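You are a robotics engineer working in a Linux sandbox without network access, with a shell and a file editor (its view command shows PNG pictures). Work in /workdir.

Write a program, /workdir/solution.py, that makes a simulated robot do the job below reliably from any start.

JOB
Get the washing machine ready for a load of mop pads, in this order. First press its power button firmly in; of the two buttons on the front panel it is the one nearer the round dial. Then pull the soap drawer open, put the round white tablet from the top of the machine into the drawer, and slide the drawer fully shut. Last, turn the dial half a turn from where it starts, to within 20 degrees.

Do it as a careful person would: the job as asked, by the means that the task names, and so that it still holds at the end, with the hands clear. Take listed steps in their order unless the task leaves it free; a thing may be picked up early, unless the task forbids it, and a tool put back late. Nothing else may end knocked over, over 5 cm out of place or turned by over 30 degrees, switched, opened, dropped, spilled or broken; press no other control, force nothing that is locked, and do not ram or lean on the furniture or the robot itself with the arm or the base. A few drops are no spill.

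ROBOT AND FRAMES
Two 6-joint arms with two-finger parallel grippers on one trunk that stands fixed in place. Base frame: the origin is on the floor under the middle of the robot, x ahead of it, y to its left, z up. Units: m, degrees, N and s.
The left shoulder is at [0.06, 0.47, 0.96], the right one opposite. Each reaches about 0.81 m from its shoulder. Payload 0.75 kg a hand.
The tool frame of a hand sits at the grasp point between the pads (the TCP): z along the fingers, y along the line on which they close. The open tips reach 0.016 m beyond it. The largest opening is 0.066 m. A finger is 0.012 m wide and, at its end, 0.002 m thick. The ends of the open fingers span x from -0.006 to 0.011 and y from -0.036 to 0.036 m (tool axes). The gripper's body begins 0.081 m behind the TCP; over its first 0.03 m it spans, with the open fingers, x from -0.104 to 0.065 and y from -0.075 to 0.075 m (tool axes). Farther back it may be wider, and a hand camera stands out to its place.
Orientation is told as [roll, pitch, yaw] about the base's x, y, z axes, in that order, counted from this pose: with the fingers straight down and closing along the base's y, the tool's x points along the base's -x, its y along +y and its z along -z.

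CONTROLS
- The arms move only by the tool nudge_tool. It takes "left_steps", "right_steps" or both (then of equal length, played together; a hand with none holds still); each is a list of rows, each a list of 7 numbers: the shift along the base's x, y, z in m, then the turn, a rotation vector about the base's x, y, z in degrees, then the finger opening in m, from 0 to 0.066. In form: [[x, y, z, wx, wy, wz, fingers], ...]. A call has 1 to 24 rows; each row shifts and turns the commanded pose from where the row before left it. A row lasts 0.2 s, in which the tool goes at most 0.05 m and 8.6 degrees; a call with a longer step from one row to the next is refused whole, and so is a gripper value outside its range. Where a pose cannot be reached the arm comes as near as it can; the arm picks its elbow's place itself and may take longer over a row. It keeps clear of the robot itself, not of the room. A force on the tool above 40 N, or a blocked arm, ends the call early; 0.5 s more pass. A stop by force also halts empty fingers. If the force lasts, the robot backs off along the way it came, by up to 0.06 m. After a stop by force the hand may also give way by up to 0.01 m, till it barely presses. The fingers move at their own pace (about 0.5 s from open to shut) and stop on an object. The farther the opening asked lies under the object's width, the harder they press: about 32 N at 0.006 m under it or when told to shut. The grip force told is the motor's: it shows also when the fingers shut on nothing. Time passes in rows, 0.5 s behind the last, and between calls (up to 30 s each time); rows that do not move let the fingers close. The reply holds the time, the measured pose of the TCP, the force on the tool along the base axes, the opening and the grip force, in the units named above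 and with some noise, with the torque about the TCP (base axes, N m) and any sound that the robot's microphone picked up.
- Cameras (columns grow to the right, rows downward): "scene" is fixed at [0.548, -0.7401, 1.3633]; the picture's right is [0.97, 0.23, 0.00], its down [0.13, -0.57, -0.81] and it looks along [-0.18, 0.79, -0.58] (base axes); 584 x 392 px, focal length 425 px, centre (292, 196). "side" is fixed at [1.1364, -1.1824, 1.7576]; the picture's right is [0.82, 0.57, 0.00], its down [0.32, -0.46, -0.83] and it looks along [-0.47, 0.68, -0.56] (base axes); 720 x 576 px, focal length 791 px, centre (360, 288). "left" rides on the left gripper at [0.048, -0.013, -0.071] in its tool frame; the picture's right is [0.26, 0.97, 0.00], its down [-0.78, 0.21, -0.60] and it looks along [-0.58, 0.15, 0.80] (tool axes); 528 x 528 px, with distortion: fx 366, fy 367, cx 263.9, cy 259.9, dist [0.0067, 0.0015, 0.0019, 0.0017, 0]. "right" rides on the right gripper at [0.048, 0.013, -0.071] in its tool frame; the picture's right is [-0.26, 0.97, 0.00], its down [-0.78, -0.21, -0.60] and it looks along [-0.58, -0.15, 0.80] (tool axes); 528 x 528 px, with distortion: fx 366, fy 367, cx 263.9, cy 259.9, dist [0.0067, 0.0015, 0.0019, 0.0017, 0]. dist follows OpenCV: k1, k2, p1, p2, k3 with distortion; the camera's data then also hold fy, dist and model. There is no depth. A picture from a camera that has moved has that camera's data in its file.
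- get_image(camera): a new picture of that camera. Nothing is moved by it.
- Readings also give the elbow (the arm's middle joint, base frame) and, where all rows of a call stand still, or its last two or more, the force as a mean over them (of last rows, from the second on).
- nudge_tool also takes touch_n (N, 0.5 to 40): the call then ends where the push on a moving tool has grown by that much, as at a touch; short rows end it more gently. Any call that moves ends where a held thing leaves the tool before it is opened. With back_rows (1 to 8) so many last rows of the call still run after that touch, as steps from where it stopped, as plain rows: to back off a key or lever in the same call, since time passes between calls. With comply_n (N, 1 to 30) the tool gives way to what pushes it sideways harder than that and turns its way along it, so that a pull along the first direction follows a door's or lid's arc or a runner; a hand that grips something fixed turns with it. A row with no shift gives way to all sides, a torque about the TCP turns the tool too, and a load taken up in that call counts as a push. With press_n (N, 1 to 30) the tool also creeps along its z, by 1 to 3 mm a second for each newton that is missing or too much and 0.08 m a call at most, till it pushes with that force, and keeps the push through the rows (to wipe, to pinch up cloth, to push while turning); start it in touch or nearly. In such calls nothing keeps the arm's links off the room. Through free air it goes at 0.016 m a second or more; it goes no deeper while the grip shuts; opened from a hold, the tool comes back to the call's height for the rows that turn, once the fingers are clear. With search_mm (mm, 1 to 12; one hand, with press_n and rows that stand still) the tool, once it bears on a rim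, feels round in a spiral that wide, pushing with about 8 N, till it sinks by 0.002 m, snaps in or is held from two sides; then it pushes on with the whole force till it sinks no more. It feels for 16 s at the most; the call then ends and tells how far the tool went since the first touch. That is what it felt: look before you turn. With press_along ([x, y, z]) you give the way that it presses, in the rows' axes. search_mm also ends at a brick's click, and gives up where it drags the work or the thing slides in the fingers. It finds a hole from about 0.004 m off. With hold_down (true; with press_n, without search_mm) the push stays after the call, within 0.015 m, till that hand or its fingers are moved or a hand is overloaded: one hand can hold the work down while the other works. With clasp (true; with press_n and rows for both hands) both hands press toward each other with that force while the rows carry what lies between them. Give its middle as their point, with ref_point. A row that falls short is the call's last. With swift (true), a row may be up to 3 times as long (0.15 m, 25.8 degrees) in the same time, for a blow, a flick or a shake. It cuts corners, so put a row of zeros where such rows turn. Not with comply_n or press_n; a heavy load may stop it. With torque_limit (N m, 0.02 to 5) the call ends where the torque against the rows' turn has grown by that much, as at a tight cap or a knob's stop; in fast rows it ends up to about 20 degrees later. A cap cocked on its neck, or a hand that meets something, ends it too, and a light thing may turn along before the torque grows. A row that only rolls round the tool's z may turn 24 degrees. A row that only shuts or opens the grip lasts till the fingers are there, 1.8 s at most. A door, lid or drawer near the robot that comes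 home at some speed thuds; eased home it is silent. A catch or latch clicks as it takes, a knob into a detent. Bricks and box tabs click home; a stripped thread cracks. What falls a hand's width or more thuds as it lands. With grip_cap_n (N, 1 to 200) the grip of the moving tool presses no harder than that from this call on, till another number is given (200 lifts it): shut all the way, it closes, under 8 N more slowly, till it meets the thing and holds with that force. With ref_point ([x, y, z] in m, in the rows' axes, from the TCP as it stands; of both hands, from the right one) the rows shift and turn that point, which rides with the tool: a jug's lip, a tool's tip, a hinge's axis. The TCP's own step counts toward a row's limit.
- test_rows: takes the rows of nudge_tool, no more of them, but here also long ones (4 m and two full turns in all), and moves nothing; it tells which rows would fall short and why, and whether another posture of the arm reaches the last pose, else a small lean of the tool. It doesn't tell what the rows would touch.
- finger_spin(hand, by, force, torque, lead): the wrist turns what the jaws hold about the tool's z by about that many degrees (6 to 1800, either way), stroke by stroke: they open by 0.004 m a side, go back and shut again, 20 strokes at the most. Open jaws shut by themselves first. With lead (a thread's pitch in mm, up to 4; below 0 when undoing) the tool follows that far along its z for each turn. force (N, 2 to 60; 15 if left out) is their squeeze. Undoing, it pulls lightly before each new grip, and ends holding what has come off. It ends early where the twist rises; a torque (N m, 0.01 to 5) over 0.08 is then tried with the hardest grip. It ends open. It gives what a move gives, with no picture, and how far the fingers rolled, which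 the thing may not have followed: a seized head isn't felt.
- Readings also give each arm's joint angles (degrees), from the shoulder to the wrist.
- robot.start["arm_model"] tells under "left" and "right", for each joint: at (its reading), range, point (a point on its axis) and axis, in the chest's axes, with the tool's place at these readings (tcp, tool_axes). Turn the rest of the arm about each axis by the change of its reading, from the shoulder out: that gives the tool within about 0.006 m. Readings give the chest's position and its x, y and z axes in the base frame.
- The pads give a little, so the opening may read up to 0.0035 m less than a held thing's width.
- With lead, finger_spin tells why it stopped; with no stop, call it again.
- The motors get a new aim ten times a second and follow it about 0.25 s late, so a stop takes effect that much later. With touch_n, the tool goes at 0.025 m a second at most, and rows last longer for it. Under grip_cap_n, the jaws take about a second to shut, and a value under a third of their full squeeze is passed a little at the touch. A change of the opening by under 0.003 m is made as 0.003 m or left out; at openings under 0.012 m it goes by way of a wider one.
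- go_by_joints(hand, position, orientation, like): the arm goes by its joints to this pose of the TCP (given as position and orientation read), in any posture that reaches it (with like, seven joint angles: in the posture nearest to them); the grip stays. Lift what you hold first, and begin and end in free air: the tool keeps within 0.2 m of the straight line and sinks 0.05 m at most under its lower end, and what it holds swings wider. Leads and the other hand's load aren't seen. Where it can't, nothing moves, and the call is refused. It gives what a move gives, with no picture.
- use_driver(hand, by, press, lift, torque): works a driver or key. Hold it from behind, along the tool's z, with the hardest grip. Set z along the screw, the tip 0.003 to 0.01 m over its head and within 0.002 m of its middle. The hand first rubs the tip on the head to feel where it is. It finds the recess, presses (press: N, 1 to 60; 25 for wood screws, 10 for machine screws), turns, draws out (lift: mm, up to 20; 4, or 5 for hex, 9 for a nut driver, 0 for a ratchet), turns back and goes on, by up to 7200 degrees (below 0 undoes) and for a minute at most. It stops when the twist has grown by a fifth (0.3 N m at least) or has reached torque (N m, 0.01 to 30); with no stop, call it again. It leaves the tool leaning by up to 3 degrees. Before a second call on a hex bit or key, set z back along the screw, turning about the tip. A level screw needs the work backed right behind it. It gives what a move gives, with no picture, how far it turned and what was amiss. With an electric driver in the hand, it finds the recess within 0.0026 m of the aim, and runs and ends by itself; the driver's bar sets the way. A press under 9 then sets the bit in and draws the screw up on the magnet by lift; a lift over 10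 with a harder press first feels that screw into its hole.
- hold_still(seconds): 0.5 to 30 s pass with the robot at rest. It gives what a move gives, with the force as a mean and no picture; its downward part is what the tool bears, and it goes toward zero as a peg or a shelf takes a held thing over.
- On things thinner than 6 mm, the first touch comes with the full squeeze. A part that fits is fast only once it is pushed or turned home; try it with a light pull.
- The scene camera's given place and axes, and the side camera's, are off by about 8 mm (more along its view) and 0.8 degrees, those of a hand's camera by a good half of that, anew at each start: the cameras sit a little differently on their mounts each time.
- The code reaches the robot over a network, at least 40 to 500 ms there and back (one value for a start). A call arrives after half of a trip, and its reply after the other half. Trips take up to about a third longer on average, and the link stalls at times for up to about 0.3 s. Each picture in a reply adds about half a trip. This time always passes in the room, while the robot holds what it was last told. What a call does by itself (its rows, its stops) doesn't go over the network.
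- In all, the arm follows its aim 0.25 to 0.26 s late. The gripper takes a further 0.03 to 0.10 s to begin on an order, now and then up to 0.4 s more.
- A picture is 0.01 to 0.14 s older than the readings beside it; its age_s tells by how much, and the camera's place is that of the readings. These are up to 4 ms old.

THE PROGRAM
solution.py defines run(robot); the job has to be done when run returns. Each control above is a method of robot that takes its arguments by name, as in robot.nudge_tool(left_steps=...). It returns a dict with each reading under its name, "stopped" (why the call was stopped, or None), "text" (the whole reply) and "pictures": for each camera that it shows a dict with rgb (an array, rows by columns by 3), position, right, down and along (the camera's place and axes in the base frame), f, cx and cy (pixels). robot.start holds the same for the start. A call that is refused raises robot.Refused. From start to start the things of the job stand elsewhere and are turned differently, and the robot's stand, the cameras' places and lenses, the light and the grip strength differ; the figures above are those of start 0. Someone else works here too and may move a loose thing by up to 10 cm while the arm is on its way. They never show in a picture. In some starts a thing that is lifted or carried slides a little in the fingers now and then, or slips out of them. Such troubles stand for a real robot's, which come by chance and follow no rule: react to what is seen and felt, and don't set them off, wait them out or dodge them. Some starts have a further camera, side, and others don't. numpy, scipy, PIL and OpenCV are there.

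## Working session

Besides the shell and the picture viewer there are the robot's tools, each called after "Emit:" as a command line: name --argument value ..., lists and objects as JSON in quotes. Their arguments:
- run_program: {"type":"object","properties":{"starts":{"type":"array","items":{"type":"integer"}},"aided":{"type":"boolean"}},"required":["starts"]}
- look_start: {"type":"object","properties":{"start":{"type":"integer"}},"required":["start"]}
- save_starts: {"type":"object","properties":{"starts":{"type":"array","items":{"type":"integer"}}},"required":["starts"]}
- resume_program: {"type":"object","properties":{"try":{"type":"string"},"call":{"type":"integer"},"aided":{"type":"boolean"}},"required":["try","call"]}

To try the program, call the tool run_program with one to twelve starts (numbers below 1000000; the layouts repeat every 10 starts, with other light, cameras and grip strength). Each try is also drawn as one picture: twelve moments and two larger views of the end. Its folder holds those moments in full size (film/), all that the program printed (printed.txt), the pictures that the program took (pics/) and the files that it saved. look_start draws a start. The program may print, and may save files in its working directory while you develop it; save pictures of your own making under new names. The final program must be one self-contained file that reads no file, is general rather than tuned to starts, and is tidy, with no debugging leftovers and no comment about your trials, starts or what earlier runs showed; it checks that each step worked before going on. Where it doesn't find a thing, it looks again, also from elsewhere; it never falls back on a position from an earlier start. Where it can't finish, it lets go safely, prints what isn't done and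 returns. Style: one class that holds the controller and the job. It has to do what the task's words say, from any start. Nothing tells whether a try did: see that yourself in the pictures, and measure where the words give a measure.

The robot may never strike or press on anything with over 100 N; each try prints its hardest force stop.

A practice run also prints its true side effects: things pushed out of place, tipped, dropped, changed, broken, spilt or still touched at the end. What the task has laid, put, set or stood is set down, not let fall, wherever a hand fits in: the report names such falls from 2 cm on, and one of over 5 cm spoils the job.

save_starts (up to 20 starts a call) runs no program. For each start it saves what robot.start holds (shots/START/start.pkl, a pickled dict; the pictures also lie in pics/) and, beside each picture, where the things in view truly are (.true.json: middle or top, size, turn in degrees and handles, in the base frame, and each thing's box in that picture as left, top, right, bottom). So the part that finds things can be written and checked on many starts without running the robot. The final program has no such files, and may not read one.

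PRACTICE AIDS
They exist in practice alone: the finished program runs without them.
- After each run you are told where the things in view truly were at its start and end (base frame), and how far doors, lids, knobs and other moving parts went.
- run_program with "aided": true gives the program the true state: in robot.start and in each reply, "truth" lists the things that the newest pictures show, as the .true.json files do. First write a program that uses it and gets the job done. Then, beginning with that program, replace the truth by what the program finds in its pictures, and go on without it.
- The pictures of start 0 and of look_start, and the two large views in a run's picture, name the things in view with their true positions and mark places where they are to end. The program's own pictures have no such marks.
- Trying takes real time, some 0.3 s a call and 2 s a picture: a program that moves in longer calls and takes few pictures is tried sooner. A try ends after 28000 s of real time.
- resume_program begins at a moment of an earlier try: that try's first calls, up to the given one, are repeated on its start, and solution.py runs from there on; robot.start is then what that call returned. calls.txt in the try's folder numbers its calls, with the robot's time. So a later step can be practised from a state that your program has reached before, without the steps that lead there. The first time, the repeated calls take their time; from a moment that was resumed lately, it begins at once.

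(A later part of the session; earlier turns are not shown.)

View /tmp/m2.png

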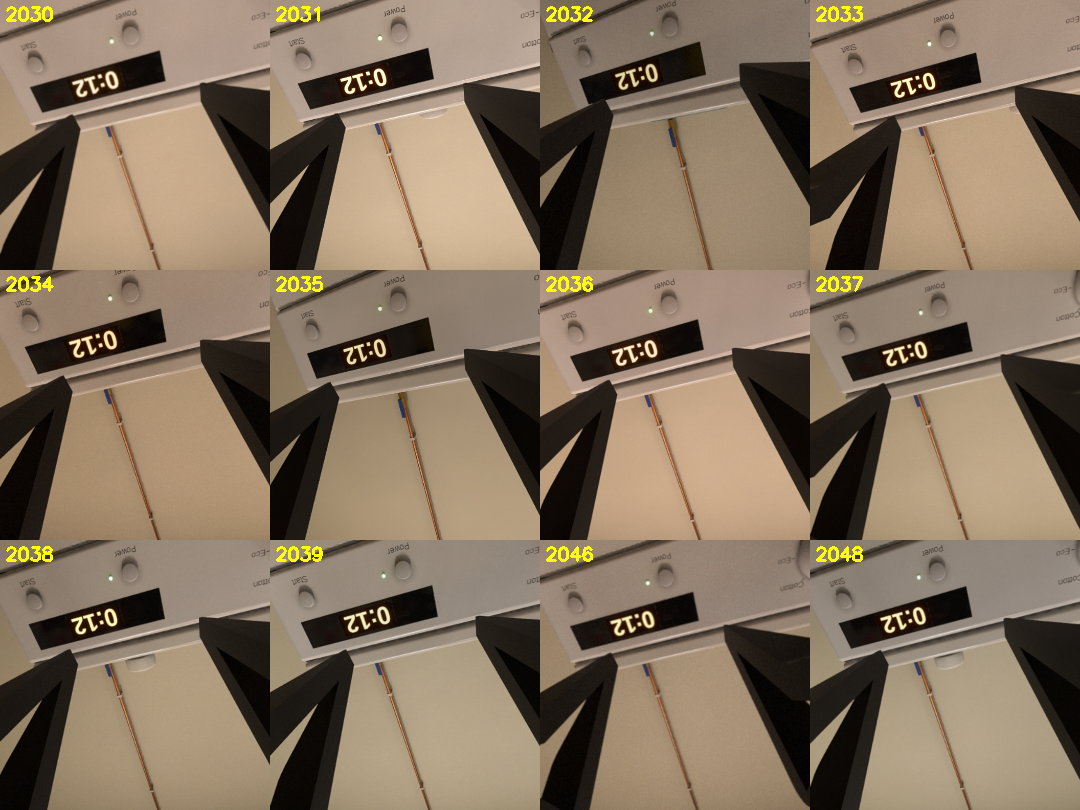

